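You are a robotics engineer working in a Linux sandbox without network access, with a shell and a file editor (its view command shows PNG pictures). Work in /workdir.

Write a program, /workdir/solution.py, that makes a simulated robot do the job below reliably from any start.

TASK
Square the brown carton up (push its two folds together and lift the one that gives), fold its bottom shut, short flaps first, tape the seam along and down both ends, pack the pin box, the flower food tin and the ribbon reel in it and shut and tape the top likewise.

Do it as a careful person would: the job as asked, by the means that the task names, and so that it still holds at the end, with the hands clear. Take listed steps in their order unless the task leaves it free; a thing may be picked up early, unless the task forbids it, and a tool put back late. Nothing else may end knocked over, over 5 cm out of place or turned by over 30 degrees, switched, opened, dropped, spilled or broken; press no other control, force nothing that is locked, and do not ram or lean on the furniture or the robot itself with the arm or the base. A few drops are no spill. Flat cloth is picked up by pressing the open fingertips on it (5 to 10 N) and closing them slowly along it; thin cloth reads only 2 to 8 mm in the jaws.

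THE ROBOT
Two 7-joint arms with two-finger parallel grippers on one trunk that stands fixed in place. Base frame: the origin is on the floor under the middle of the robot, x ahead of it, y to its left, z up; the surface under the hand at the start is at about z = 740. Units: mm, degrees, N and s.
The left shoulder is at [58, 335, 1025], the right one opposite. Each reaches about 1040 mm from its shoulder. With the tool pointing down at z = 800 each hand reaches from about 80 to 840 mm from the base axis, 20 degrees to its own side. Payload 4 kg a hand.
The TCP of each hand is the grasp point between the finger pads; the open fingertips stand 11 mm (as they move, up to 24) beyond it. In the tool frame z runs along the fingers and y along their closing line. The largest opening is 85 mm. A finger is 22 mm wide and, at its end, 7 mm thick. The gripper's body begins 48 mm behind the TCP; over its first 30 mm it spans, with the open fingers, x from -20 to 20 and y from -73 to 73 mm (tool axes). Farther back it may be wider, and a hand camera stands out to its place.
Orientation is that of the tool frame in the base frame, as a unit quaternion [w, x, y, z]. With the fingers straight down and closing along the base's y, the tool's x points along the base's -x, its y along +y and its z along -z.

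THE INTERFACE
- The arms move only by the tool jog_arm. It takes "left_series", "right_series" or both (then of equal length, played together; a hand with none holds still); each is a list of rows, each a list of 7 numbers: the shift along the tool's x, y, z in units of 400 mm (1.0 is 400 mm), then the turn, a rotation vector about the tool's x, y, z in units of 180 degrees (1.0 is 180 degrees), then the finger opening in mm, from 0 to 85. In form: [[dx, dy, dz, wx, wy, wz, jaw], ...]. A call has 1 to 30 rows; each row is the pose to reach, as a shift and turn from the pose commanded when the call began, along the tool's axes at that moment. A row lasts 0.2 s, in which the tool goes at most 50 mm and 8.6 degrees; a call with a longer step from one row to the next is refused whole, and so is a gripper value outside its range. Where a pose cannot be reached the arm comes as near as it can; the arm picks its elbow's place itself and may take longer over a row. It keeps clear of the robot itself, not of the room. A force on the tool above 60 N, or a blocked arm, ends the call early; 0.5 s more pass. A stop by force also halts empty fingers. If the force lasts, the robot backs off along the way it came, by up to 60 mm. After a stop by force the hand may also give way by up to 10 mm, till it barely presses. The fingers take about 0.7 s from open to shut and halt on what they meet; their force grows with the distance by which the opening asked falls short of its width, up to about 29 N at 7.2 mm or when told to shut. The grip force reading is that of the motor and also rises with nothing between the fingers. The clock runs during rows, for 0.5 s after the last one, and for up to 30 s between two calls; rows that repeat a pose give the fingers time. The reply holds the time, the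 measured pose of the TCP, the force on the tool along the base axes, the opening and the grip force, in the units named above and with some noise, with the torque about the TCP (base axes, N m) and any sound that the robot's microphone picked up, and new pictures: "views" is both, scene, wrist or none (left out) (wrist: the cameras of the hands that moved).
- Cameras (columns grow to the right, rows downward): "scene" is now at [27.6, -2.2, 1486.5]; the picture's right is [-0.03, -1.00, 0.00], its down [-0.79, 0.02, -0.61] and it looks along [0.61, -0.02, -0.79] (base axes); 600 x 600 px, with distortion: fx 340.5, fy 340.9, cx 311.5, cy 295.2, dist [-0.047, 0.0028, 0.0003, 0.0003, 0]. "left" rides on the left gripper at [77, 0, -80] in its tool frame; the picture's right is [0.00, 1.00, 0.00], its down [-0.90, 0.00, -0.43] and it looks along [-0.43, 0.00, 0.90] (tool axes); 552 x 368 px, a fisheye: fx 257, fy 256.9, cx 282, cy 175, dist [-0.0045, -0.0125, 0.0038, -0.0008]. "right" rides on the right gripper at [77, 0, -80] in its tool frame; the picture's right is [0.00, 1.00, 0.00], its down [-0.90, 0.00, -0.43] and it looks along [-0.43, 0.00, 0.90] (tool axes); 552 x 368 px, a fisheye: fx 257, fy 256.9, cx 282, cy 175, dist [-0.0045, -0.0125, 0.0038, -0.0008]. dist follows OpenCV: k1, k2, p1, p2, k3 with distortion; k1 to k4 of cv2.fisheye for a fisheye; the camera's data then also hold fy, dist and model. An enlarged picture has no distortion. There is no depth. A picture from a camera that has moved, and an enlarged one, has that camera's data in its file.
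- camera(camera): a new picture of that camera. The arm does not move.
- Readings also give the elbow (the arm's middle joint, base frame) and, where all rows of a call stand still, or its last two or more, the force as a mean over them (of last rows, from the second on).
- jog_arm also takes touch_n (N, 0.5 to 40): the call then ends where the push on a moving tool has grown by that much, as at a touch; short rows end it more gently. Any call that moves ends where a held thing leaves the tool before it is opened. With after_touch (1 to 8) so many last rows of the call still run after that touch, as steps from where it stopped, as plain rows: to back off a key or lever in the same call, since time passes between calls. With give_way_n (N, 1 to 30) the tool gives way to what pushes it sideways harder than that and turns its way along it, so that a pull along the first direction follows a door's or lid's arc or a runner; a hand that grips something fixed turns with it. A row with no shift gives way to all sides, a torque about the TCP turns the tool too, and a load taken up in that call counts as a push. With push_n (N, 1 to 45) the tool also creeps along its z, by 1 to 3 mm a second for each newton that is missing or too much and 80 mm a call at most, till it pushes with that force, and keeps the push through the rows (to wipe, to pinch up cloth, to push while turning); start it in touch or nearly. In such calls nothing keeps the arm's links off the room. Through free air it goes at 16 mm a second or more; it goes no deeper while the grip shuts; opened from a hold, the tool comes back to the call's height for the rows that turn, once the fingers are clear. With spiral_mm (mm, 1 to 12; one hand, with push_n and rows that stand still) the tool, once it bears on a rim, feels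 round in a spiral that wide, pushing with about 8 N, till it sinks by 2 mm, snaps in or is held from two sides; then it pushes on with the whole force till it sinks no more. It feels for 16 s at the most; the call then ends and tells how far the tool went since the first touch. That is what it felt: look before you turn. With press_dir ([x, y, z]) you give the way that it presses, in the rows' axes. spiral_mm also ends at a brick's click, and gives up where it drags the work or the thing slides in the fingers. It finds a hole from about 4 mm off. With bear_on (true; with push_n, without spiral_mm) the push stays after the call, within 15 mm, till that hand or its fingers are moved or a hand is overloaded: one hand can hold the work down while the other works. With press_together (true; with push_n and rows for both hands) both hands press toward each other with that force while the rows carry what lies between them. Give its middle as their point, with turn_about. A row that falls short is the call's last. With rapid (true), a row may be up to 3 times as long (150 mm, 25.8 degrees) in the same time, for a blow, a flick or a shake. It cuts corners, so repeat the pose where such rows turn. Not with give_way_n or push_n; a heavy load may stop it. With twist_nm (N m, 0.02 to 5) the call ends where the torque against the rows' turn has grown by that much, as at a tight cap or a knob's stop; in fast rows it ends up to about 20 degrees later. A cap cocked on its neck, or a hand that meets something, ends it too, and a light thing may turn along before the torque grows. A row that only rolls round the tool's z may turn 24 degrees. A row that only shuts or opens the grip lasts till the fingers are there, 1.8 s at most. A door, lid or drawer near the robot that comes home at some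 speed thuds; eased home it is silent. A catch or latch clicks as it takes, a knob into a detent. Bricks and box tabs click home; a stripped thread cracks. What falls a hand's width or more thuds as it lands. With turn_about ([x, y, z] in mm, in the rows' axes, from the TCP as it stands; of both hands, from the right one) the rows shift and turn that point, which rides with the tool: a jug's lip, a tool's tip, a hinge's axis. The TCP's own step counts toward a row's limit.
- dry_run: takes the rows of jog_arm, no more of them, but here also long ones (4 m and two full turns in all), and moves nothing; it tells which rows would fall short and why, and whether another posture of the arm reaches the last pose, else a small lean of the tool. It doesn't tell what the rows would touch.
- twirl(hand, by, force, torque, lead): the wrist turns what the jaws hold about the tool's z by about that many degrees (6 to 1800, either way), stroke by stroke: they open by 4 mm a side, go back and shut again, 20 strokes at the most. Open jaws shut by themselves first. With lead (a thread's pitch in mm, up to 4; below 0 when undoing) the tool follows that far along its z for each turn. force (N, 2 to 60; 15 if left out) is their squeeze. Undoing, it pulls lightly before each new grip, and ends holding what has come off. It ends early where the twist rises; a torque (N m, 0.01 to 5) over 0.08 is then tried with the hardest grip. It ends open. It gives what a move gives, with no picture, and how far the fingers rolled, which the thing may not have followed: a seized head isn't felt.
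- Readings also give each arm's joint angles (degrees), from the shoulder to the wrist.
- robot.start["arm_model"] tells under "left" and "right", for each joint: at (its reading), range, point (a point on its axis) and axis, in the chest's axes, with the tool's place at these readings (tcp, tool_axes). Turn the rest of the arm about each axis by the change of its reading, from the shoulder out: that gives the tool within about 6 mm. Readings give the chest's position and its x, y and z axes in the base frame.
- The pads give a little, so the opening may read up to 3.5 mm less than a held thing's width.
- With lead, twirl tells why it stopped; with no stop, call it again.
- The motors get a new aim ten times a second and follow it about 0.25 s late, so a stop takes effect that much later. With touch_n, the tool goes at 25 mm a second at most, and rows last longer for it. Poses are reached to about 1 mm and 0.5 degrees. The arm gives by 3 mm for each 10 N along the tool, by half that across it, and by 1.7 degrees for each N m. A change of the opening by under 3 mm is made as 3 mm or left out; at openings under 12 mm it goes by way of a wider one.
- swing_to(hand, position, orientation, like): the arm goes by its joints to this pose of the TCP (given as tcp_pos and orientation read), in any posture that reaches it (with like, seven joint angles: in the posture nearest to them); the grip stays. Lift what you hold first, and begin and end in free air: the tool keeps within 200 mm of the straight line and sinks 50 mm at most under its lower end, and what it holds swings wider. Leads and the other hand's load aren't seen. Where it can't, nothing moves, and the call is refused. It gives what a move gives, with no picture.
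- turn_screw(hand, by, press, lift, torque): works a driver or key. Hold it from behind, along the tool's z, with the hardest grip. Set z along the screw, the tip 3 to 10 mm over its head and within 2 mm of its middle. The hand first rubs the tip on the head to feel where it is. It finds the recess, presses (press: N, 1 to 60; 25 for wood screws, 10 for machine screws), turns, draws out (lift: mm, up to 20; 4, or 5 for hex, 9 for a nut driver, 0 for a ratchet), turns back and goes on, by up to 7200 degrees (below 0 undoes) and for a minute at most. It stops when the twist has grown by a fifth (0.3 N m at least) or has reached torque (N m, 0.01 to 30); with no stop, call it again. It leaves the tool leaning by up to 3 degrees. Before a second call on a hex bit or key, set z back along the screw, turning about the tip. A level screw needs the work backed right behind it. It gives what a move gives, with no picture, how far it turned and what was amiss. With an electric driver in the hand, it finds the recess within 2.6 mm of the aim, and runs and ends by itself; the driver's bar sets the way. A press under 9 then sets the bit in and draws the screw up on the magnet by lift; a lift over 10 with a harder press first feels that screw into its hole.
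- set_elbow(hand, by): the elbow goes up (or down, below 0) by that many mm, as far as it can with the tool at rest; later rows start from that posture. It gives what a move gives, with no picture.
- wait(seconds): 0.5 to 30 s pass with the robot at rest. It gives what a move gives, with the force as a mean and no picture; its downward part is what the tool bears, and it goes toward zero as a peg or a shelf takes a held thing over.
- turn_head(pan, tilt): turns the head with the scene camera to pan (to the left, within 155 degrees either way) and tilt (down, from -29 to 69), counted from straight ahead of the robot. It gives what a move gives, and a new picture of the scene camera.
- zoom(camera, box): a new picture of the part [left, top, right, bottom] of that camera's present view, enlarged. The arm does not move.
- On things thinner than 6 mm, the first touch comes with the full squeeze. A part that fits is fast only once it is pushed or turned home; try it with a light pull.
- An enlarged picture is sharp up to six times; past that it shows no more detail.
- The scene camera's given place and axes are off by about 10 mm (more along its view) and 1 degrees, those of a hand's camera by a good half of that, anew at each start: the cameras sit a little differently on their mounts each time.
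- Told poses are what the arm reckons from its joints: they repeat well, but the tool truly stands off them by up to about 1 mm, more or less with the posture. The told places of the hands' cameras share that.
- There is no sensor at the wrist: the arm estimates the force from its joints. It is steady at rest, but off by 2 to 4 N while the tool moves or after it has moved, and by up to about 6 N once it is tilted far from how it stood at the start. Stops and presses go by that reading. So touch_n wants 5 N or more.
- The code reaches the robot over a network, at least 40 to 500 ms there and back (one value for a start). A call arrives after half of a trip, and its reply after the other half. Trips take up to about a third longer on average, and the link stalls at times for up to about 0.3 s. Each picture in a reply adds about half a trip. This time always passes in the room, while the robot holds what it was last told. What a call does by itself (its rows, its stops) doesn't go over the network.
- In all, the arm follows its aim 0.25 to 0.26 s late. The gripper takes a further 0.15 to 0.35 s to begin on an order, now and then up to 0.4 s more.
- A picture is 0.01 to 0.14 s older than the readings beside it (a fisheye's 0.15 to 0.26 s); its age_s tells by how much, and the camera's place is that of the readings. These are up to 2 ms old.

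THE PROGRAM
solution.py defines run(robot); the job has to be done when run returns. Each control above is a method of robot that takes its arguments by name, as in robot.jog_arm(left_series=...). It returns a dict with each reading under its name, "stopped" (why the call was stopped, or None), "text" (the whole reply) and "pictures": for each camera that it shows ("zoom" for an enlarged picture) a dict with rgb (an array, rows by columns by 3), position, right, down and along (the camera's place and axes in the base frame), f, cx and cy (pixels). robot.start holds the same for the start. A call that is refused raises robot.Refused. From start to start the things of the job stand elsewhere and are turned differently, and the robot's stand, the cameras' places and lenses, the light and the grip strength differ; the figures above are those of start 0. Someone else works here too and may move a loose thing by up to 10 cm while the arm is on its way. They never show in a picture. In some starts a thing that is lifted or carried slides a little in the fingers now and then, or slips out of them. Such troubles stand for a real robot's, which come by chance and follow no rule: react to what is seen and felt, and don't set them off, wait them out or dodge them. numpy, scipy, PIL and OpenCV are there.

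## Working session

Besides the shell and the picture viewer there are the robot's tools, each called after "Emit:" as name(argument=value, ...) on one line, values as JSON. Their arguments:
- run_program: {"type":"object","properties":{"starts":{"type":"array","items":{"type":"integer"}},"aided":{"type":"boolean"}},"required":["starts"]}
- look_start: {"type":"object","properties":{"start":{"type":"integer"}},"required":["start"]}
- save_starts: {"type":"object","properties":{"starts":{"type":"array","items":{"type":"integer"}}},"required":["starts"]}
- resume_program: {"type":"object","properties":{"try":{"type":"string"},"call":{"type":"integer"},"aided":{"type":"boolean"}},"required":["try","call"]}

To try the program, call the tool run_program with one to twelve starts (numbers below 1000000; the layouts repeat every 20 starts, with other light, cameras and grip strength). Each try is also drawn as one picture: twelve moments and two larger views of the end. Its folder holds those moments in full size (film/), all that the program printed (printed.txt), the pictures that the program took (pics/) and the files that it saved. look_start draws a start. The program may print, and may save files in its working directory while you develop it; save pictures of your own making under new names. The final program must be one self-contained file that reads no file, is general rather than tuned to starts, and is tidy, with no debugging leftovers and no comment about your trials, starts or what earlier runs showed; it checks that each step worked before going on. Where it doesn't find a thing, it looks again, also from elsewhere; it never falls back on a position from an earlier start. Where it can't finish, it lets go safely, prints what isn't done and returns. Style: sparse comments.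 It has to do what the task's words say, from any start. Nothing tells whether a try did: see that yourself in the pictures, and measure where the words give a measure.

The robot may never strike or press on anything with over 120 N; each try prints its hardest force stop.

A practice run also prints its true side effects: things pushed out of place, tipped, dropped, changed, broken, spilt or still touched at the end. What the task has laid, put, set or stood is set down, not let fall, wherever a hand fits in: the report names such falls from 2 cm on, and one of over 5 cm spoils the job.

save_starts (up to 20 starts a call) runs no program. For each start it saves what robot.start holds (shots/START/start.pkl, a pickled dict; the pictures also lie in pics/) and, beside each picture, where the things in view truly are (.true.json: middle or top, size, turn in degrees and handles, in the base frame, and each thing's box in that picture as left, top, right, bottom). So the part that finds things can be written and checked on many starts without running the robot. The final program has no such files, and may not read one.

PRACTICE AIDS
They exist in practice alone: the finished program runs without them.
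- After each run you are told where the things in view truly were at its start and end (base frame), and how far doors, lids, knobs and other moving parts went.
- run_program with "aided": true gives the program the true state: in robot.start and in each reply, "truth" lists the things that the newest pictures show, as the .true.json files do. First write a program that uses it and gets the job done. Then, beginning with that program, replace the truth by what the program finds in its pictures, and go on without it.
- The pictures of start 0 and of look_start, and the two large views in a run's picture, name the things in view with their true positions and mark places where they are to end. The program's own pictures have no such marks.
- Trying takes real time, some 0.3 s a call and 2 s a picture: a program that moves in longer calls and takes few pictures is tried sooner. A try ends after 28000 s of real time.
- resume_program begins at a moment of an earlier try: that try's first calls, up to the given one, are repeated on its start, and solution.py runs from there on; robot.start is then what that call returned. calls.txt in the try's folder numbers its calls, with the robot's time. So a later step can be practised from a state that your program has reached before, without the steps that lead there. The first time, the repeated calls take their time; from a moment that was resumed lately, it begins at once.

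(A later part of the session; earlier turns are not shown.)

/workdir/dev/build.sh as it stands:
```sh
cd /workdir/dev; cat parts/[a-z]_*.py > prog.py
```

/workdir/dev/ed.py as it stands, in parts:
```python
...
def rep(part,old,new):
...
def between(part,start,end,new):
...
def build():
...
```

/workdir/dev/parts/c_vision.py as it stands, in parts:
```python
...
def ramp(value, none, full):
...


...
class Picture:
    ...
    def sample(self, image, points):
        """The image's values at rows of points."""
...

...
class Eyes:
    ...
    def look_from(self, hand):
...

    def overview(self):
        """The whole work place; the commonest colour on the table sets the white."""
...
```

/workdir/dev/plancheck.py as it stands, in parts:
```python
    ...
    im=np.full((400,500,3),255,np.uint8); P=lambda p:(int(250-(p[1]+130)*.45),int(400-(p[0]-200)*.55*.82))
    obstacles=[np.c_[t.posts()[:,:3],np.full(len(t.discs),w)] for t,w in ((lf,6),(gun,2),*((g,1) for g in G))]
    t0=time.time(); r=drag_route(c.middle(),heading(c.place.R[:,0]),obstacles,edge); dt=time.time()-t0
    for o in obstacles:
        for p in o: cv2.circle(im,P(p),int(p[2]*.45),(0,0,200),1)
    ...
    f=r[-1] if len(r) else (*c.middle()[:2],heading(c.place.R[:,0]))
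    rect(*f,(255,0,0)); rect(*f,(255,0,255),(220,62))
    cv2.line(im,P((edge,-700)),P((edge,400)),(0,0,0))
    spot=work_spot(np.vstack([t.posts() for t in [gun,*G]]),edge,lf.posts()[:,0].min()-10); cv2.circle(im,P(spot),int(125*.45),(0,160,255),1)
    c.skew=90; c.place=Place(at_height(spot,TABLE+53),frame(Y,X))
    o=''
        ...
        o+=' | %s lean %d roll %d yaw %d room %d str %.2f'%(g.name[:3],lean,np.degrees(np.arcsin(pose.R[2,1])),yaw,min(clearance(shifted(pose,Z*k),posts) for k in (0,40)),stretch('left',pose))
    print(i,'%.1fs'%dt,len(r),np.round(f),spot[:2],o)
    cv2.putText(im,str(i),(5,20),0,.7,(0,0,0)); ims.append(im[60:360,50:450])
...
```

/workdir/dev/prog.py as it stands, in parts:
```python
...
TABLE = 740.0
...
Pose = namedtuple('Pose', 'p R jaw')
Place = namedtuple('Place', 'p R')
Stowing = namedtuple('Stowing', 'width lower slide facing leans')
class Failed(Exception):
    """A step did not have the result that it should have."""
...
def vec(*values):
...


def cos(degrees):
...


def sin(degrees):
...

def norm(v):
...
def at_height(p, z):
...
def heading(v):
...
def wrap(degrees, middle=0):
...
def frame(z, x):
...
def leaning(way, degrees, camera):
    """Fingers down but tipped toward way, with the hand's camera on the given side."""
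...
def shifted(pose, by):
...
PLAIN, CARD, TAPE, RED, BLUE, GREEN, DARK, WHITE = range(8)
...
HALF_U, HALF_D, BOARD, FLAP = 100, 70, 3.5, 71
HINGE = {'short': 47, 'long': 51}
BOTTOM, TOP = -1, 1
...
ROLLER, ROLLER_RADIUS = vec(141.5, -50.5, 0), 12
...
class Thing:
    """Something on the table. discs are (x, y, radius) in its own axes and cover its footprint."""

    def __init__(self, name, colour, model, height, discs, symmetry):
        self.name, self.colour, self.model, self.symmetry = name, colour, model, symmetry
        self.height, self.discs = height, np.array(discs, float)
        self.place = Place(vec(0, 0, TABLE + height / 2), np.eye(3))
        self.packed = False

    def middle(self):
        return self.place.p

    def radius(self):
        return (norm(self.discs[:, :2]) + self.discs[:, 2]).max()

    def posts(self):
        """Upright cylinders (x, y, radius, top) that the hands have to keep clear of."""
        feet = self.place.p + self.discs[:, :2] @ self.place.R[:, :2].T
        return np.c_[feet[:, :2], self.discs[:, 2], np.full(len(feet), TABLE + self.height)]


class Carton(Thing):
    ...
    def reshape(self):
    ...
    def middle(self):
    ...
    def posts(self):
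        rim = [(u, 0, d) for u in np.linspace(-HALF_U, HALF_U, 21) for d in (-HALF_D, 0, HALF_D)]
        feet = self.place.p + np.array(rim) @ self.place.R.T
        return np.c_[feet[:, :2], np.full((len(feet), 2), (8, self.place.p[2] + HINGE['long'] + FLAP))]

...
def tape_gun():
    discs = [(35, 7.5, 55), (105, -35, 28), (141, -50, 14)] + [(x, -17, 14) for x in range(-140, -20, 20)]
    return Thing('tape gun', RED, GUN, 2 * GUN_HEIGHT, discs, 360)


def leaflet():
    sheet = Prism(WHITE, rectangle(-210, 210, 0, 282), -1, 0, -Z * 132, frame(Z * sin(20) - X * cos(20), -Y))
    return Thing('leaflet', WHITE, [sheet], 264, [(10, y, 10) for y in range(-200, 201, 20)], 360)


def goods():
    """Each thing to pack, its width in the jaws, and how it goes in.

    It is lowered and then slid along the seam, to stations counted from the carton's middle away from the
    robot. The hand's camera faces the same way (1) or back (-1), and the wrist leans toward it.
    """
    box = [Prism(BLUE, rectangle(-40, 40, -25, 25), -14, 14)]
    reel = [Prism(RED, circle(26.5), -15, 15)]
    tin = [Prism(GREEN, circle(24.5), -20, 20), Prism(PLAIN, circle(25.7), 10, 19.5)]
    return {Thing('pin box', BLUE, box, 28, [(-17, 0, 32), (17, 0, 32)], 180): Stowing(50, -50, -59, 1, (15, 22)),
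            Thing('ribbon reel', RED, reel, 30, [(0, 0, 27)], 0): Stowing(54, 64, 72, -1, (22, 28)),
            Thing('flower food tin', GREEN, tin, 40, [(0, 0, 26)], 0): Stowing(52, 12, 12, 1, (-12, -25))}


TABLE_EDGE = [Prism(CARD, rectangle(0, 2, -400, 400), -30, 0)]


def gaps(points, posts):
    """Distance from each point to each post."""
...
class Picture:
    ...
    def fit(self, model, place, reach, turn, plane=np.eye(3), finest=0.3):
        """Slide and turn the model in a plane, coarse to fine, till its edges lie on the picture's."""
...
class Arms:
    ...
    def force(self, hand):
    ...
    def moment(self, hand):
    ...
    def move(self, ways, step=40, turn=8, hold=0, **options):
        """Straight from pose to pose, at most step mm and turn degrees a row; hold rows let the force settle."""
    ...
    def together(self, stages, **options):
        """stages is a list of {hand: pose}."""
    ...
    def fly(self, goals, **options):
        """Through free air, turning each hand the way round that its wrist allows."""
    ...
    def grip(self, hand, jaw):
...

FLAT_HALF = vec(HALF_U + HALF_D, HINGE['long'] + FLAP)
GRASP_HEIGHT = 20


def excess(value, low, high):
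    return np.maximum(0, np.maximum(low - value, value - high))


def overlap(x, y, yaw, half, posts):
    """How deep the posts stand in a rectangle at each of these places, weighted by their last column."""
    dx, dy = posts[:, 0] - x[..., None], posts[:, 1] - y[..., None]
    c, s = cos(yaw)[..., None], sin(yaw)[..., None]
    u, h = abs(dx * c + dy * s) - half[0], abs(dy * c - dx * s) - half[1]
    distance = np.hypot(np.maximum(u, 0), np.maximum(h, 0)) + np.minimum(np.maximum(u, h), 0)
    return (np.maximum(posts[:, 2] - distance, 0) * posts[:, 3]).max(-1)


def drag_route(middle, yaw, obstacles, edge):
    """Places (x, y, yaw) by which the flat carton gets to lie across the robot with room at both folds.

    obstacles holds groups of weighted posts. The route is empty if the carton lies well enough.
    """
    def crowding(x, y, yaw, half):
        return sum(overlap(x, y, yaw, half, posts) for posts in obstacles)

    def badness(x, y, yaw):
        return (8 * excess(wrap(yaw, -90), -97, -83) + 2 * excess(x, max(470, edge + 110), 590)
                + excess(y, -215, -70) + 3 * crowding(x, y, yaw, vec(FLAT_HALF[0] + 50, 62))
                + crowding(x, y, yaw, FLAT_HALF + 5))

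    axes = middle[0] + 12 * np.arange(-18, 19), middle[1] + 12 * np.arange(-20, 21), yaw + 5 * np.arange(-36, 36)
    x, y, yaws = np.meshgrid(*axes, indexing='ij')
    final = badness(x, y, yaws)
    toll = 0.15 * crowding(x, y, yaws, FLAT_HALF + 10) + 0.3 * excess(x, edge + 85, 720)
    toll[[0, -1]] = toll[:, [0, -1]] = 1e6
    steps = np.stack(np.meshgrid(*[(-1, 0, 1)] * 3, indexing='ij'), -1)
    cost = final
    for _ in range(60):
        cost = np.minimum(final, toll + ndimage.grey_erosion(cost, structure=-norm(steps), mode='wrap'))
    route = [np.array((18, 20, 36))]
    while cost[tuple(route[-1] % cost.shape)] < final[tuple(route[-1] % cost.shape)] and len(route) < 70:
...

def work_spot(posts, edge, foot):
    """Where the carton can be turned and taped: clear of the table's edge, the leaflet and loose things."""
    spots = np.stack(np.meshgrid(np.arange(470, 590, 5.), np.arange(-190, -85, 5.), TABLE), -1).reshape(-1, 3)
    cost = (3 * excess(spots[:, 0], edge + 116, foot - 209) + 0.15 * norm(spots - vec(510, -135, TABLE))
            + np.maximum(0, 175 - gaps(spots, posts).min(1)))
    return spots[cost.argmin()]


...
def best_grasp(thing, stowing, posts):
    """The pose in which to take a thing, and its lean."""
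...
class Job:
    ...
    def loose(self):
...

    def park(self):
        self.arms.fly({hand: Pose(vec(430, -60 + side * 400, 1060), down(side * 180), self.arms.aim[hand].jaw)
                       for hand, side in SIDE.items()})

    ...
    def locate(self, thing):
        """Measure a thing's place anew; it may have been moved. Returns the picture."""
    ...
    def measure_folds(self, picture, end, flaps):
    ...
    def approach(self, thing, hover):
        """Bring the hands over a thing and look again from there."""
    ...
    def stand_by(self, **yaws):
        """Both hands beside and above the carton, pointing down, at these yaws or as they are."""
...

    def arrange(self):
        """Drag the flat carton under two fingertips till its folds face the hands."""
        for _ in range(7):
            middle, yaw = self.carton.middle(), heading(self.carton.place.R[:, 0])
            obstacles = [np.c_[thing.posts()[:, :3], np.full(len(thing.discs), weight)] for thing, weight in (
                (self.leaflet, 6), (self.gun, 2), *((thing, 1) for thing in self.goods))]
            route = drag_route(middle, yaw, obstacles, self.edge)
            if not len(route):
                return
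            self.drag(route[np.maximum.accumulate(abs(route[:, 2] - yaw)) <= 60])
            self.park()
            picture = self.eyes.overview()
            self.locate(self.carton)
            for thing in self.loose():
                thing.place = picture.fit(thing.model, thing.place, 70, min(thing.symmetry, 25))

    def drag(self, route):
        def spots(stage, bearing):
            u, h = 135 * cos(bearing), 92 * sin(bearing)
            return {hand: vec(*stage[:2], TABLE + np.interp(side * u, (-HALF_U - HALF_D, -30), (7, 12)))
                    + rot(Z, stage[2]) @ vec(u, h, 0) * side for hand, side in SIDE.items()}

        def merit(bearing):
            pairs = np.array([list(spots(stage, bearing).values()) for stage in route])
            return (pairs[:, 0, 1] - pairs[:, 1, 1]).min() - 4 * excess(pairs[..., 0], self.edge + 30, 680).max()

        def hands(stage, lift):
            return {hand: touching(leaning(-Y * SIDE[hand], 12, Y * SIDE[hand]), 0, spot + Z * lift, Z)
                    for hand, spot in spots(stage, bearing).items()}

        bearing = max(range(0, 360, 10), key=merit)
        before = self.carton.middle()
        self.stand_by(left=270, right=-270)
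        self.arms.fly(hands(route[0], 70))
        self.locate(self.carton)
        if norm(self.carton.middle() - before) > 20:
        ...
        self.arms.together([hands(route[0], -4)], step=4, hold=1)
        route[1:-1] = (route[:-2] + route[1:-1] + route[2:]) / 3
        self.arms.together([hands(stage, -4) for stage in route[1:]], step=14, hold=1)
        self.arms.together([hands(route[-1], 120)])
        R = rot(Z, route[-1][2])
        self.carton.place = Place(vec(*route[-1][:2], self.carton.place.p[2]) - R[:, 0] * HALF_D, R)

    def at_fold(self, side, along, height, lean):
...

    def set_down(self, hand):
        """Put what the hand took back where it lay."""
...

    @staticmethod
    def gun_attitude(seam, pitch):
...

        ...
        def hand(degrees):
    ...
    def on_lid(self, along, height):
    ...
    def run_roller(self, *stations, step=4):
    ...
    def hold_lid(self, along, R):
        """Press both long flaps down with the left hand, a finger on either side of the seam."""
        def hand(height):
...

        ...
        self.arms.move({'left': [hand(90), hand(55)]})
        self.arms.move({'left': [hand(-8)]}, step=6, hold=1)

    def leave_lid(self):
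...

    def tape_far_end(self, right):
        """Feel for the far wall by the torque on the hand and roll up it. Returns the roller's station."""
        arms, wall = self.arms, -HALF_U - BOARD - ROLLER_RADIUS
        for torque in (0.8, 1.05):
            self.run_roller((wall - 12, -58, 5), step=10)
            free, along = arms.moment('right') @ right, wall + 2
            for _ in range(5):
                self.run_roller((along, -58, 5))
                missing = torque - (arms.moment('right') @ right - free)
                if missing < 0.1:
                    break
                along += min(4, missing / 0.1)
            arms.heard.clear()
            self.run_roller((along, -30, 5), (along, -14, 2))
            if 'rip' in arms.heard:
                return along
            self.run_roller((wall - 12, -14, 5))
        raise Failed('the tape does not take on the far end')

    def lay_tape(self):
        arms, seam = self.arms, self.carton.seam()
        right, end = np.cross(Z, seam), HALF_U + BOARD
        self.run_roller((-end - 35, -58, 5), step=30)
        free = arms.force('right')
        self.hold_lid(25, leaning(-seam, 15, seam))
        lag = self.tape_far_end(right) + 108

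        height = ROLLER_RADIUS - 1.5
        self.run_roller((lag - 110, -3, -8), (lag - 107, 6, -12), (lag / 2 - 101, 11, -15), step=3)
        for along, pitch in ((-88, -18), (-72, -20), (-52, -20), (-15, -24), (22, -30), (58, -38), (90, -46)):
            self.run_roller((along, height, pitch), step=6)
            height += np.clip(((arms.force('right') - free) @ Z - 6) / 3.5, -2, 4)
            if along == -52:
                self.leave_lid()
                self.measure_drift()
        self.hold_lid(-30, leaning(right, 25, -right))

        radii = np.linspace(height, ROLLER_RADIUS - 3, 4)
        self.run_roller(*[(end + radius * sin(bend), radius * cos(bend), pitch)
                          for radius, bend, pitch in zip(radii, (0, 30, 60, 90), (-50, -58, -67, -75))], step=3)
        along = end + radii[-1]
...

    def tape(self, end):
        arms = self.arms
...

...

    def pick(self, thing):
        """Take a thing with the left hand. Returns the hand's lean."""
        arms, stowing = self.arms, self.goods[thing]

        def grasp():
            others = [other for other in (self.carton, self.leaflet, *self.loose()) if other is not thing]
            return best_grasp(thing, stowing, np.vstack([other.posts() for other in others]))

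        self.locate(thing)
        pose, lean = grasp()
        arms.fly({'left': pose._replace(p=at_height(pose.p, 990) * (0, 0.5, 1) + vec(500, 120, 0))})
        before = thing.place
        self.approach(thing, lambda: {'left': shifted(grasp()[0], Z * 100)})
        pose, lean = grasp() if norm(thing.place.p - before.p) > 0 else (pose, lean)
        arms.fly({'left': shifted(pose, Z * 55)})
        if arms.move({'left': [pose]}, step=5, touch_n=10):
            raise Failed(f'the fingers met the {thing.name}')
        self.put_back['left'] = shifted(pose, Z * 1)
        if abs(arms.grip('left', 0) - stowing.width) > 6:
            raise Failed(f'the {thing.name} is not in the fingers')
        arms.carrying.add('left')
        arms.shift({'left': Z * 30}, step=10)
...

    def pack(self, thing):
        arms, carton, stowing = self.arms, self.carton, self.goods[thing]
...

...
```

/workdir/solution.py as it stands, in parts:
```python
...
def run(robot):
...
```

Emit:
resume_program(try="039_start0", call=152, aided=true)

```text
start 0: the program ran to its end; ended at 394 s after 24 calls; force stops 0; side effects: sundries back bottom is still touched; tape gun is still touched; picture: runs/040_start0/film.png
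truly, at the start (base frame, mm): brown carton middle [439.0, -25.0, 742.0], turned -52.0 degrees; pin box middle [419.0, 228.0, 754.0], turned 4.0 degrees; brown carton inside top [404.0, -52.0, 813.0], turned -52.0 degrees; flower food tin middle [679.0, 79.0, 760.0], turned 15.0 degrees; ribbon reel middle [563.0, 179.0, 755.0], turned -91.0 degrees; brown carton back wall middle [525.0, -135.0, 751.0], turned to 178.0 degrees (shut 90.0, open 0.0); brown carton back bottom flap middle [457.0, -188.0, 751.0], turned to 0.0 degrees (shut 90.0, open 0.0); brown carton back top flap middle [593.0, -81.0, 751.0], turned to 0.0 degrees (shut 90.0, open 0.0); brown carton front bottom flap middle [371.0, -78.0, 742.0], turned to 0.0 degrees (shut 90.0, open 0.0); brown carton left bottom flap middle [355.0, -52.0, 748.0], turned to 0.0 degrees (shut 90.0, open 0.0); brown carton left wall middle [420.0, -1.0, 748.0], turned to 2.0 degrees (shut 90.0, open 0.0); brown carton left top flap middle [485.0, 50.0, 748.0], turned to 0.0 degrees (shut 90.0, open 0.0); red tape gun middle [548.0, -420.0, 769.0], turned 3.0 degrees; brown carton front top flap middle [507.0, 29.0, 742.0], turned to 0.0 degrees (shut 90.0, open 0.0); carton leaflet middle [883.0, -95.0, 873.0], turned -89.0 degrees
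truly, at the end (base frame, mm): brown carton middle [524.0, -207.0, 861.0], turned 9.0 degrees; pin box middle [419.0, 228.0, 754.0], turned 4.0 degrees; brown carton inside top [512.0, -136.0, 906.0], turned 9.0 degrees; flower food tin middle [679.0, 79.0, 760.0], turned 15.0 degrees; ribbon reel middle [563.0, 179.0, 755.0], turned -91.0 degrees; brown carton back bottom flap middle [512.0, -100.0, 912.0], turned to 90.3 degrees (shut 90.0, open 0.0); brown carton right bottom flap middle [580.0, -124.0, 908.0], turned to 90.0 degrees (shut 90.0, open 0.0); brown carton front bottom flap middle [518.0, -172.0, 912.0], turned to 90.1 degrees (shut 90.0, open 0.0); red tape gun middle [270.0, -343.0, 1229.0], turned 7.0 degrees; brown carton left bottom flap middle [450.0, -148.0, 908.0], turned to 90.1 degrees (shut 90.0, open 0.0); brown carton back wall middle [506.0, -65.0, 861.0], turned to 92.2 degrees (shut 90.0, open 0.0); brown carton right wall middle [615.0, -120.0, 861.0], turned to 87.9 degrees (shut 90.0, open 0.0); brown carton left wall middle [414.0, -152.0, 861.0], turned to 87.8 degrees (shut 90.0, open 0.0); brown carton back top flap middle [506.0, -65.0, 775.0], turned to 0.1 degrees (shut 90.0, open 0.0); brown carton front top flap middle [524.0, -207.0, 775.0], turned to 1.1 degrees (shut 90.0, open 0.0); brown carton left top flap middle [414.0, -152.0, 779.0], turned to 0.3 degrees (shut 90.0, open 0.0)
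truly, parts that move: brown carton back wall turns from 90 (shut) to 0 (open) degrees: 178 at the start, 45 to 178 on the way, 92.2 at the end; brown carton back bottom flap turns from 90 (shut) to 0 (open) degrees: 0 at the start, 0 to 90.3 on the way, 90.3 at the end; brown carton back top flap turns from 90 (shut) to 0 (open) degrees: 0 at the start, -0.2 to 0.8 on the way, 0.1 at the end; brown carton front bottom flap turns from 90 (shut) to 0 (open) degrees: 0 at the start, 0 to 90.3 on the way, 90.1 at the end; brown carton left bottom flap turns from 90 (shut) to 0 (open) degrees: 0 at the start, 0 to 160 on the way, 90.1 at the end; brown carton left wall turns from 90 (shut) to 0 (open) degrees: 2 at the start, 2 to 135 on the way, 87.8 at the end; brown carton left top flap turns from 90 (shut) to 0 (open) degrees: 0 at the start, 0 to 0.4 on the way, 0.3 at the end; brown carton front top flap turns from 90 (shut) to 0 (open) degrees: 0 at the start, 0 to 1.4 on the way, 1.1 at the end
 roller s87.8 w2.0 z10.2 pitch -46.7 | F s-1.3 w0.6 z2.2 M[ 33.  20. -14.] L[-1.3  2.  12.6] []
   z01 true gun [ 42.5 -17.5  -9.7] tau -14.8 carton [ 511.3 -136.1  861. ]
(98, 8, -48) roller s98.6 w-2.3 z9.4 pitch -48.3 | F s-0.4 w-0.3 z6.8 M[ 23. -31. -19.] L[-1.1  1.8 12.7] []
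(104, 8, -50) roller s107.5 w-1.4 z3.9 pitch -48.7 | F s-0.3 w-2.6 z1.8 M[-25.  70.  -6.] L[-1.1  1.9 12.7] []
(108, 6, -54) roller s109.0 w-0.8 z5.4 pitch -53.6 | F s-1.1 w-1.5 z-0.9 M[20. 45. -1.] L[-1.2  1.9 12.8] []
(111, 3, -60) roller s112.6 w-1.2 z1.5 pitch -59.3 | F s0.4 w-0.2 z-0.4 M[ -4.  66. -29.] L[-1.1  2.  12.7] []
(112.5, -2, -68) roller s114.2 w-1.1 z-2.8 pitch -67.5 | F s-0.9 w-0.2 z-2.5 M[ 33.  70. -11.] L[-1.1  1.9 12.8] []
(112.5, -8, -75) roller s114.6 w-1.0 z-9.0 pitch -74.4 | F s1.1 w-0.1 z0.5 M[ -8.  39. -43.] L[-1.   1.9 12.8] []
(110, -8, -75) roller s113.1 w-1.0 z-9.7 pitch -74.1 | F s3.9 w-0.5 z-1.3 M[ 12.  76. -49.] L[-0.9  1.8 12.6] []
(110, -16, -75) roller s112.7 w-1.6 z-18.5 pitch -74.1 | F s2.3 w1.7 z0.0 M[  2.  57. -41.] L[-1.   1.8 12.7] []
(107.5, -16, -75) roller s111.4 w-2.1 z-18.7 pitch -73.9 | F s4.6 w2.1 z-1.1 M[  4.  89. -44.] L[-0.2  1.9 12.9] ['rip']
(107.5, -24, -75) roller s110.9 w-1.8 z-26.3 pitch -74.0 | F s3.6 w2.1 z0.9 M[-23.  78. -38.] L[ 0.2  1.7 12.9] ['rip']
   z02 true gun [ 41.9 -16.3 -10.9] tau -16.0 carton [ 512.6 -137.2  861. ]
(109, -24, -82) roller s111.3 w-0.8 z-26.3 pitch -81.2 | F s0.1 w-0.3 z0.0 M[ -4.  59. -21.] L[-0.1  1.8 12.9] []
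(109, -34, -82) roller s111.5 w-0.5 z-36.3 pitch -81.2 | F s0.2 w0.5 z-0.5 M[ 11.  36. -23.] L[-0.2  1.8 12.8] []
(109, -34, -90) roller s111.2 w-1.0 z-36.2 pitch -89.3 | F s1.0 w0.6 z1.2 M[-17.  42. -17.] L[-0.1  1.8 13. ] []
(109, -44, -90) roller s111.4 w-1.2 z-46.0 pitch -89.3 | F s0.6 w-0.5 z-0.1 M[  2.  46. -22.] L[-0.2  1.8 12.9] []
(109, -60, -90) roller s111.6 w-1.1 z-61.9 pitch -89.3 | F s-0.0 w-0.2 z1.6 M[-20.  43. -29.] L[-0.1  1.8 12.9] []
   z03 true gun [ 42.  -17.4 -10.9] tau -15.7 carton [ 512.6 -137.2  861. ]
(130, -60, -70) roller s131.9 w-2.3 z-60.7 pitch -69.7 | F s-1.4 w-0.8 z-2.5 M[26. 68. -6.] L[-0.1  1.8 13.1] []
(160, -10, -58) roller s161.2 w-1.2 z-9.9 pitch -57.7 | F s0.9 w0.6 z-1.7 M[  7.  71. -58.] L[ 0.   1.9 13. ] []
(175, 40, -50) roller s176.2 w-0.4 z38.9 pitch -49.4 | F s1.5 w-1.1 z-1.9 M[ 12.  56. -48.] L[-0.2  2.2 13.2] ['snap']
(183, 120, -45) roller s184.0 w0.0 z119.7 pitch -44.4 | F s0.1 w1.7 z-1.6 M[  7.  66. -38.] L[-0.1  2.1 13. ] []
```

```bash
cd /workdir/dev; python3 - <<'EOF'
from ed import *
# things: discs with heights
rep('b','''"""Something on the table. discs are (x, y, radius) in its own axes and cover its footprint."""''','''"""Something on the table. discs are (x, y, radius, height) in its own axes and cover it."""''')
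rep('b',"return np.c_[feet[:, :2], self.discs[:, 2], np.full(len(feet), TABLE + self.height)]","return np.c_[feet[:, :2], self.discs[:, 2], TABLE + self.discs[:, 3]]")
rep('b',"discs = [(35, 7.5, 55), (105, -35, 28), (141, -50, 14)] + [(x, -17, 14) for x in range(-140, -20, 20)]","discs = [(36, 8, 55, 58), (105, -35, 28, 54), (141, -50, 14, 55), (-15, 5, 30, 4)]\n    discs += [(x, -17, 13, 45) for x in range(-142, -20, 15)]")
rep('b',"    return Thing('leaflet', WHITE, [sheet], 264, [(10, y, 10) for y in range(-200, 201, 20)], 360)","    discs = [(x, y, 10, 3 * x + 15) for x in (10, 35, 60, 85) for y in range(-200, 201, 20)]\n    return Thing('leaflet', WHITE, [sheet], 264, discs, 360)")
between('b',"    return {Thing('pin box'","\n\nTABLE_EDGE","""    halves = [(x, 0, 32, 28) for x in (-17, 17)]
    return {Thing('pin box', BLUE, box, 28, halves, 180): Stowing(50, -50, -59, 1, (15, 22)),
            Thing('ribbon reel', RED, reel, 30, [(0, 0, 27, 30)], 0): Stowing(54, 64, 72, -1, (22, 28)),
            Thing('flower food tin', GREEN, tin, 40, [(0, 0, 26, 40)], 0): Stowing(52, 12, 12, 1, (-12, -25))}
""")
between('e',"FLAT_HALF = ","def work_spot(",'''FLAT_HALF = vec(HALF_U + HALF_D, HINGE['long'] + FLAP)
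HANDS_HALF = vec(HALF_U + HALF_D + 62, 70)
GRASP_HEIGHT = 20


def excess(value, low, high):
    return np.maximum(0, np.maximum(low - value, value - high))


def overlap(x, y, yaw, half, posts):
    """How deep the posts stand in a rectangle at each of these places; below 0, how far off they are."""
    dx, dy = posts[:, 0] - x[..., None], posts[:, 1] - y[..., None]
    c, s = cos(yaw)[..., None], sin(yaw)[..., None]
    u, h = abs(dx * c + dy * s) - half[0], abs(dy * c - dx * s) - half[1]
    distance = np.hypot(np.maximum(u, 0), np.maximum(h, 0)) + np.minimum(np.maximum(u, h), 0)
    return (posts[:, 2] - distance).max(-1)


def drag_route(start, fixed, movable, edge):
    """Places (x, y, yaw) by which the flat carton gets to lie across the robot with room at both folds.

    fixed is the posts that must not be touched, movable those of each thing that could be set aside.
    The route holds only the start if the carton lies well enough.
    """
    cell, origin = vec(12, 12, 5), np.array((18, 20, 36))
    x, y, yaw = np.meshgrid(*[at + size * np.arange(-k, k) for at, size, k in zip(start, cell, origin)], indexing='ij')
    flat, hands = (overlap(x, y, yaw, half, fixed) for half in (FLAT_HALF, HANDS_HALF))
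    final = (8 * excess(wrap(yaw, -90), -96, -84) + 2 * excess(x, max(470, edge + 110), 590) + excess(y, -215, -70)
             + 1.5 * np.maximum(np.maximum(flat, hands) + 15, 0) + 10 * np.maximum(np.maximum(flat, hands), 0))
    toll = 0.5 * np.maximum(flat + 8, 0) + 0.3 * excess(x, edge + 85, 720)
    for posts in movable:
        flat, hands = (overlap(x, y, yaw, half, posts) for half in (FLAT_HALF, HANDS_HALF))
        final += 30 * ramp(np.maximum(flat, hands), -12, 0)
        toll += 2 * ramp(flat, 0, 10)
    toll[[0, -1]] = toll[:, [0, -1]] = 1e6
    steps = np.stack(np.meshgrid(*[(-1, 0, 1)] * 3, indexing='ij'), -1)
    cost = final
    for _ in range(60):
        cost = np.minimum(final, toll + ndimage.grey_erosion(cost, structure=-norm(steps), mode='wrap'))
    route = [origin]
    while cost[tuple(route[-1] % cost.shape)] < final[tuple(route[-1] % cost.shape)] and len(route) < 70:
        options = [(cost[tuple((route[-1] + step) % cost.shape)] + norm(step), tuple(step))
                   for step in steps.reshape(-1, 3) if step.any()]
        route.append(route[-1] + min(options)[1])
    if final[tuple(origin)] - final[tuple(route[-1] % cost.shape)] < 45:
        route = route[:1]
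    return start + (route - origin) * cell


def hindrance(route, posts):
    """How deep the posts stand in the flat carton's way or where the hands need room at its folds."""
    return max(overlap(*route.T, FLAT_HALF, posts).max() - 12, overlap(*route[-1:].T, HANDS_HALF, posts).max())


def free_spot(thing, route, posts, edge):
    """The nearest place for a thing that is clear of the carton's route and of other things."""
    options = []
    for x in np.arange(edge + 50, 680, 15):
        for y in np.arange(60, 275, 15):
            shift = at_height((x, y), thing.place.p[2]) - thing.place.p
            moved = thing.posts() + (*shift, 0)
            room = (gaps(moved[:, :3] * (1, 1, 0), posts).min(1) - moved[:, 2]).min()
            options.append((norm(shift) + 8 * max(0, hindrance(route, moved) + 25) + 4 * max(0, 50 - room), shift))
    return min(options, key=lambda option: option[0])[1]


''')
rep('e',"moved = thing.posts() + (*shift, 0)","moved = thing.posts() + (*shift[:2], 0, 0)")
between('f',"    def arrange(","    def drag(",'''    def arrange(self):
        """Drag the flat carton under two fingertips till its folds face the hands, with room for them."""
        for _ in range(9):
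            start = vec(*self.carton.middle()[:2], heading(self.carton.place.R[:, 0]))
            fixed = np.vstack([self.leaflet.posts()[:21], self.gun.posts()])
            route = drag_route(start, fixed, [thing.posts() for thing in self.goods], self.edge)
            thing = max(self.goods, key=lambda thing: hindrance(route, thing.posts()))
            if hindrance(route, thing.posts()) > 0:
                self.set_aside(thing, route)
            elif len(route) > 1:
                self.drag(route[np.maximum.accumulate(abs(route[:, 2] - start[2])) <= 60])
            else:
                return
            self.park()
            picture = self.eyes.overview()
            self.locate(self.carton)
            for thing in self.loose():
                thing.place = picture.fit(thing.model, thing.place, 70, min(thing.symmetry, 25))
        raise Failed('there is no room at the folds')

    def set_aside(self, thing, route):
        self.pick(thing)
        shift = free_spot(thing, route, self.around(thing), self.edge)
        self.put_back['left'] = shifted(self.put_back['left'], shift)
        self.arms.shift({'left': Z * 60})
        self.set_down('left', 70)
        thing.place = Place(thing.place.p + shift, thing.place.R)

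''')
rep('f',"""        route[1:-1] = (route[:-2] + route[1:-1] + route[2:]) / 3
        self.arms.together([hands(stage, -4) for stage in route[1:]], step=14, hold=1)
        self.arms.together([hands(route[-1], 120)])
""","""        route[1:-1] = (route[:-2] + route[1:-1] + route[2:]) / 3
        lag = route[-1] - route[-2]
        beyond = route[-1] + 6 * lag / norm(lag * (1, 1, 2))
        self.arms.together([hands(stage, -4) for stage in (*route[1:], beyond)], step=14, hold=1)
        self.arms.together([hands(route[-1], 10), hands(route[-1], 120)])
""")
rep('f',"""    def park(self):""","""    def around(self, thing):
        return np.vstack([other.posts() for other in (self.carton, self.leaflet, *self.loose()) if other is not thing])

    def park(self):""")
rep('b',"""        rim = [(u, 0, d) for u in np.linspace(-HALF_U, HALF_U, 21) for d in (-HALF_D, 0, HALF_D)]
        feet = self.place.p + np.array(rim) @ self.place.R.T
        return np.c_[feet[:, :2], np.full((len(feet), 2), (8, self.place.p[2] + HINGE['long'] + FLAP))]""","""        marks = np.vstack([np.linspace(a, b, 12) for prism in self.model for a, b in prism.edges[:4]])
        marks = self.place.p + marks @ self.place.R.T
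        return np.c_[marks[:, :2], np.full(len(marks), 6), marks[:, 2] + BOARD]""")
between('f',"    def set_down(","    @staticmethod",'''    def set_down(self, hand, above=240):
        """Put what the hand took back where it lay."""
        arms, goal = self.arms, self.put_back[hand]
        if hand in arms.carrying:
            arms.fly({hand: shifted(goal, Z * above)._replace(jaw=0)})
            arms.move({hand: [shifted(goal, Z * above / 2)._replace(jaw=0)]})
            arms.carrying.discard(hand)
            arms.move({hand: [goal._replace(jaw=0)]}, step=10, hold=1)
        arms.grip(hand, goal.jaw)
        del self.put_back[hand]
        arms.shift({hand: Z * 130})

''')
between('f',"    def pick(","    def pack(",'''    def pick(self, thing):
        """Take a thing with the left hand. Returns the hand's lean."""
        arms, stowing = self.arms, self.goods[thing]

        def grasp():
            return best_grasp(thing, stowing, self.around(thing))

        self.locate(thing)
        self.approach(thing, lambda: {'left': shifted(grasp()[0], Z * 100)})
        pose, lean = grasp()
        arms.fly({'left': shifted(pose, Z * 55)})
        if arms.move({'left': [pose]}, step=5, touch_n=10):
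            raise Failed(f'the fingers met the {thing.name}')
        self.put_back['left'] = shifted(pose, Z)
        if abs(arms.grip('left', 0) - stowing.width) > 6:
            raise Failed(f'the {thing.name} is not in the fingers')
        arms.carrying.add('left')
        arms.shift({'left': Z * 30}, step=10)
        return lean

''')
# tape
rep('f',"self.arms.move({'left': [hand(-8)]}, step=6, hold=1)","self.arms.move({'left': [hand(-10.5)]}, step=6, hold=1)")
between('f',"    def tape_far_end(","    def tape(self, end)",'''    def tape_far_end(self, right):
        """Feel for the far wall by the torque on the hand and roll up it. Returns the roller's station."""
        arms, wall = self.arms, -HALF_U - BOARD - ROLLER_RADIUS
        for torque in (1.1, 1.4):
            self.run_roller((wall - 12, -58, 5), step=10)
            free, along = arms.moment('right') @ right, wall + 5
            for _ in range(5):
                self.run_roller((along, -58, 5))
                missing = torque - (arms.moment('right') @ right - free)
                if missing < 0.1:
                    break
                along += min(4, missing / 0.1)
            arms.heard.clear()
            self.run_roller((along, -30, 5), (along, -14, 2))
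            if 'rip' in arms.heard:
                return along
            self.run_roller((wall - 12, -14, 5))
        raise Failed('the tape does not take on the far end')

    def tape_near_end(self, free):
        """Roll down the near wall, pressing harder wherever the tape is not heard to run."""
        arms, along = self.arms, HALF_U + BOARD + ROLLER_RADIUS - 7
        for height in (-16, -38, -60):
            arms.heard.clear()
            for _ in range(3):
                self.run_roller((along, height, -76))
                push = (arms.force('right') - free) @ self.carton.seam()
                if 'rip' in arms.heard or push > 9:
                    break
                along -= 2.5
            along += np.clip((push - 7) / 3, -1.5, 2)

    def lay_tape(self):
        arms, seam = self.arms, self.carton.seam()
        right, end = np.cross(Z, seam), HALF_U + BOARD
        self.run_roller((-end - 35, -58, 5), step=30)
        free = arms.force('right')
        self.hold_lid(25, leaning(-seam, 15, seam))
        along = self.tape_far_end(right)

        height = ROLLER_RADIUS - 3.5
        self.run_roller((along - 2, -3, -8), (along, 5, -12), (along / 2 - 46, height + 1, -15), step=3)
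        for along, pitch in ((-88, -18), (-72, -20), (-52, -20), (-15, -24), (22, -30), (58, -38), (90, -46)):
            self.run_roller((along, height, pitch), step=6)
            height += np.clip(((arms.force('right') - free) @ Z - 8) / 4.5, -2, 4)
            if along == -52:
                self.leave_lid()
        self.hold_lid(-30, leaning(right, 25, -right))

        radii = np.linspace(height, ROLLER_RADIUS - 5, 4)
        self.run_roller(*[(end + radius * sin(bend), radius * cos(bend), pitch)
                          for radius, bend, pitch in zip(radii, (0, 30, 60, 90), (-50, -58, -67, -76))], step=3)
        self.tape_near_end(free)

        arms.heard.clear()
        self.run_roller((end + 27, -60, -70), (end + 57, -10, -58), (end + 72, 40, -50), step=9)
        if 'snap' not in arms.heard:
            self.run_roller((end + 80, 120, -45), step=12)
        self.leave_lid()

    def shows_tape(self, picture, stations):
        """Whether the card along this line differs from that on both sides of it as tape does."""
        right = np.cross(Z, self.carton.seam())
        line = np.array([self.on_lid(*station) for station in stations])
        middle, *flanks = (np.log(np.median(picture.sample(picture.rgb, np.array([
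            line + right * offset for offset in offsets])), (0, 1)))
            for offsets in ((-12, -6, 6, 12), (36, 40, 44), (-36, -40, -44)))
        print('   tape', stations[0], [np.round(100 * (middle - flank)) for flank in flanks])
        return min((middle - flank) @ (1, -1, 0) for flank in flanks) > 0.02

    def is_taped(self, end):
        arms, carton = self.arms, self.carton
        carton.folds[end] = [90] * 4
        carton.reshape()
        picture, wall = self.locate(carton), HALF_U + BOARD
        lines = [[(along, 0) for along in range(start, start + 60, 5)] for start in (-95, -30, 35)]
        if not all([self.shows_tape(picture, line) for line in lines + [[(wall, -k) for k in range(26, 38, 2)]]]):
            self.measure_folds(picture, end, (0, 2))
            return False
        arms.fly({'left': Pose(self.on_lid(-wall - 30, 75), frame(-Z, -carton.seam()), 85)}, hold=1)
        picture = self.eyes.look_from('left')
        self.stand_by(left=90)
        return self.shows_tape(picture, [(-wall, -k) for k in range(26, 38, 2)])

''')
build()
EOF
python3 - <<'EOF'
s=open('/workdir/dev/plancheck.py').read()
a=s.index("    obstacles=[np.c_"); b=s.index("    for o in obstacles:")
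s=s[:a]+"""    edge=min(edge,362 if i in (3,) else 330)
    fixed=np.vstack([lf.posts()[:21],gun.posts()]); obstacles=[fixed]+[g.posts() for g in G]
    t0=time.time(); r=drag_route(vec(*c.middle()[:2],heading(c.place.R[:,0])),fixed,obstacles[1:],edge); dt=time.time()-t0
    mv=''
    for g in G:
        if hindrance(r,g.posts())>0:
            sh=free_spot(g,r,np.vstack([t.posts() for t in (c,lf,gun,*G) if t is not g]),edge); mv+=' move %s %s'%(g.name[:3],sh[:2]); cv2.arrowedLine(im,P(g.place.p),P(g.place.p+sh),(0,0,0),2); g.place=Place(g.place.p+sh,g.place.R)
    mv+=' fixed %.0f'%hindrance(r,fixed)
"""+s[b:]
s=s.replace("(220,62)","HANDS_HALF").replace("spot[:2],o)","spot[:2],mv,o.replace('lean ','').replace('roll ','').replace('yaw ',''))").replace("c.skew=90; c.place=Place(at_height(spot,TABLE+53),frame(Y,X))","c.skew=90; c.folds[BOTTOM]=[90]*4; c.reshape(); c.place=Place(at_height(spot,TABLE+53),frame(-Y,X))")
open('/workdir/dev/plancheck.py','w').write(s)
EOF
python3 plancheck.py
```

```text
1443 prog.py
0 0.8s 8 [470. -80. -87.] [ 510. -135.]  fixed -52  | pin 15 0 184 room 55 str 0.63 | rib 22 0 14 room 81 str 0.60 | flo -12 0 180 room 55 str 0.85
1 0.6s 10 [ 504. -159.  -92.] [ 510. -135.]  fixed -15  | pin 15 0 205 room 27 str 0.89 | rib 22 0 12 room 81 str 0.57 | flo -12 0 177 room 36 str 0.81
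2 0.5s 1 [ 554. -169.  -99.] [ 510. -135.]  fixed -5  | pin 15 -9 136 room 56 str 0.93 | rib 22 0 10 room 46 str 0.45 | flo -12 0 174 room 89 str 0.59
3 guess
3 0.4s 10 [ 572. -184.  -92.] [ 510. -135.]  fixed -27  | pin 15 10 272 room 75 str 0.90 | rib 22 0 2 room 106 str 0.45 | flo -12 0 181 room 95 str 0.69
4 guess
4 0.4s 8 [ 477. -127.  -96.] [ 510. -135.]  fixed -20  | pin 15 0 245 room 55 str 0.83 | rib 22 0 2 room 126 str 0.80 | flo -12 0 184 room 149 str 0.53
5 0.6s 4 [ 541. -146.  -85.] [ 510. -135.]  fixed -25  | pin 22 0 -32 room -2 str 0.89 | rib 22 0 7 room 99 str 0.50 | flo -12 0 184 room 117 str 0.71
6 0.7s 5 [474. -81. -86.] [ 510. -135.]  fixed -100  | pin 22 -18 278 room 12 str 0.93 | rib 22 0 13 room 20 str 0.58 | flo -12 0 177 room 198 str 0.49
7 0.6s 3 [ 474. -167.  -94.] [ 480. -135.]  fixed -19  | pin 15 0 231 room 36 str 0.85 | rib 22 0 4 room 77 str 0.42 | flo -12 0 187 room 113 str 0.59
8 0.8s 1 [ 480. -197. -101.] [ 510. -135.]  fixed -42  | pin 15 0 246 room 25 str 0.91 | rib 22 10 247 room 22 str 0.91 | flo -12 0 186 room 88 str 0.66
9 0.6s 4 [ 473. -102.  -92.] [ 510. -135.]  move flo [19. 49.] fixed -24  | pin 15 0 130 room 65 str 0.93 | rib 22 0 43 room 44 str 0.44 | flo -12 0 173 room 162 str 0.54
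10 guess
10 0.8s 6 [500. -81. -93.] [ 510. -135.]  fixed -83  | pin 15 -10 126 room 30 str 0.93 | rib 22 0 19 room 103 str 0.42 | flo -12 0 185 room 180 str 0.65
11 0.6s 4 [ 571. -155.  -87.] [ 510. -135.]  fixed -31  | pin 15 0 4 room 27 str 0.84 | rib 22 0 12 room 106 str 0.53 | flo -25 0 181 room 14 str 0.86
12 0.8s 3 [ 480. -180.  -93.] [ 510. -140.]  fixed -25  | pin 15 0 195 room 21 str 0.94 | rib 22 0 13 room 80 str 0.55 | flo -12 0 179 room 25 str 0.78
13 0.6s 21 [549. -79. -94.] [ 485. -135.]  move flo [ 4. 93.] fixed -19  | pin 15 0 267 room 8 str 0.46 | rib 22 0 6 room 56 str 0.47 | flo -12 0 181 room 124 str 0.61
14 guess
14 0.7s 1 [ 572. -126.  -91.] [ 510. -135.]  move rib [-71.  53.] fixed -6  | pin 15 0 263 room 47 str 0.88 | rib 22 0 2 room 20 str 0.62 | flo -12 0 175 room 126 str 0.57
15 0.4s 5 [ 479. -200.  -86.] [ 510. -135.]  fixed -34  | pin 15 0 129 room 37 str 0.80 | rib 22 0 21 room 16 str 0.43 | flo -12 0 175 room 58 str 0.56
16 0.4s 8 [532. -69. -88.] [ 470. -135.]  move pin [-63.  21.] move flo [-43. 140.] fixed -13  | pin 15 0 204 room 40 str 0.60 | rib 22 0 9 room 20 str 0.61 | flo -12 0 184 room 151 str 0.55
17 0.4s 3 [ 514. -169.  -88.] [ 510. -135.]  fixed -53  | pin 22 0 -35 room -10 str 0.90 | rib 22 0 9 room 23 str 0.69 | flo -12 0 178 room 123 str 0.61
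18 0.5s 5 [586. -99. -94.] [ 510. -135.]  fixed -3  | pin 15 0 132 room 95 str 0.89 | rib 22 0 5 room 71 str 0.50 | flo -12 0 180 room 50 str 0.93
19 guess
19 0.5s 19 [ 538. -156.  267.] [ 510. -135.]  fixed -25  | pin 15 0 134 room 97 str 0.74 | rib 22 0 5 room 13 str 0.79 | flo -25 0 177 room -2 str 0.85
```

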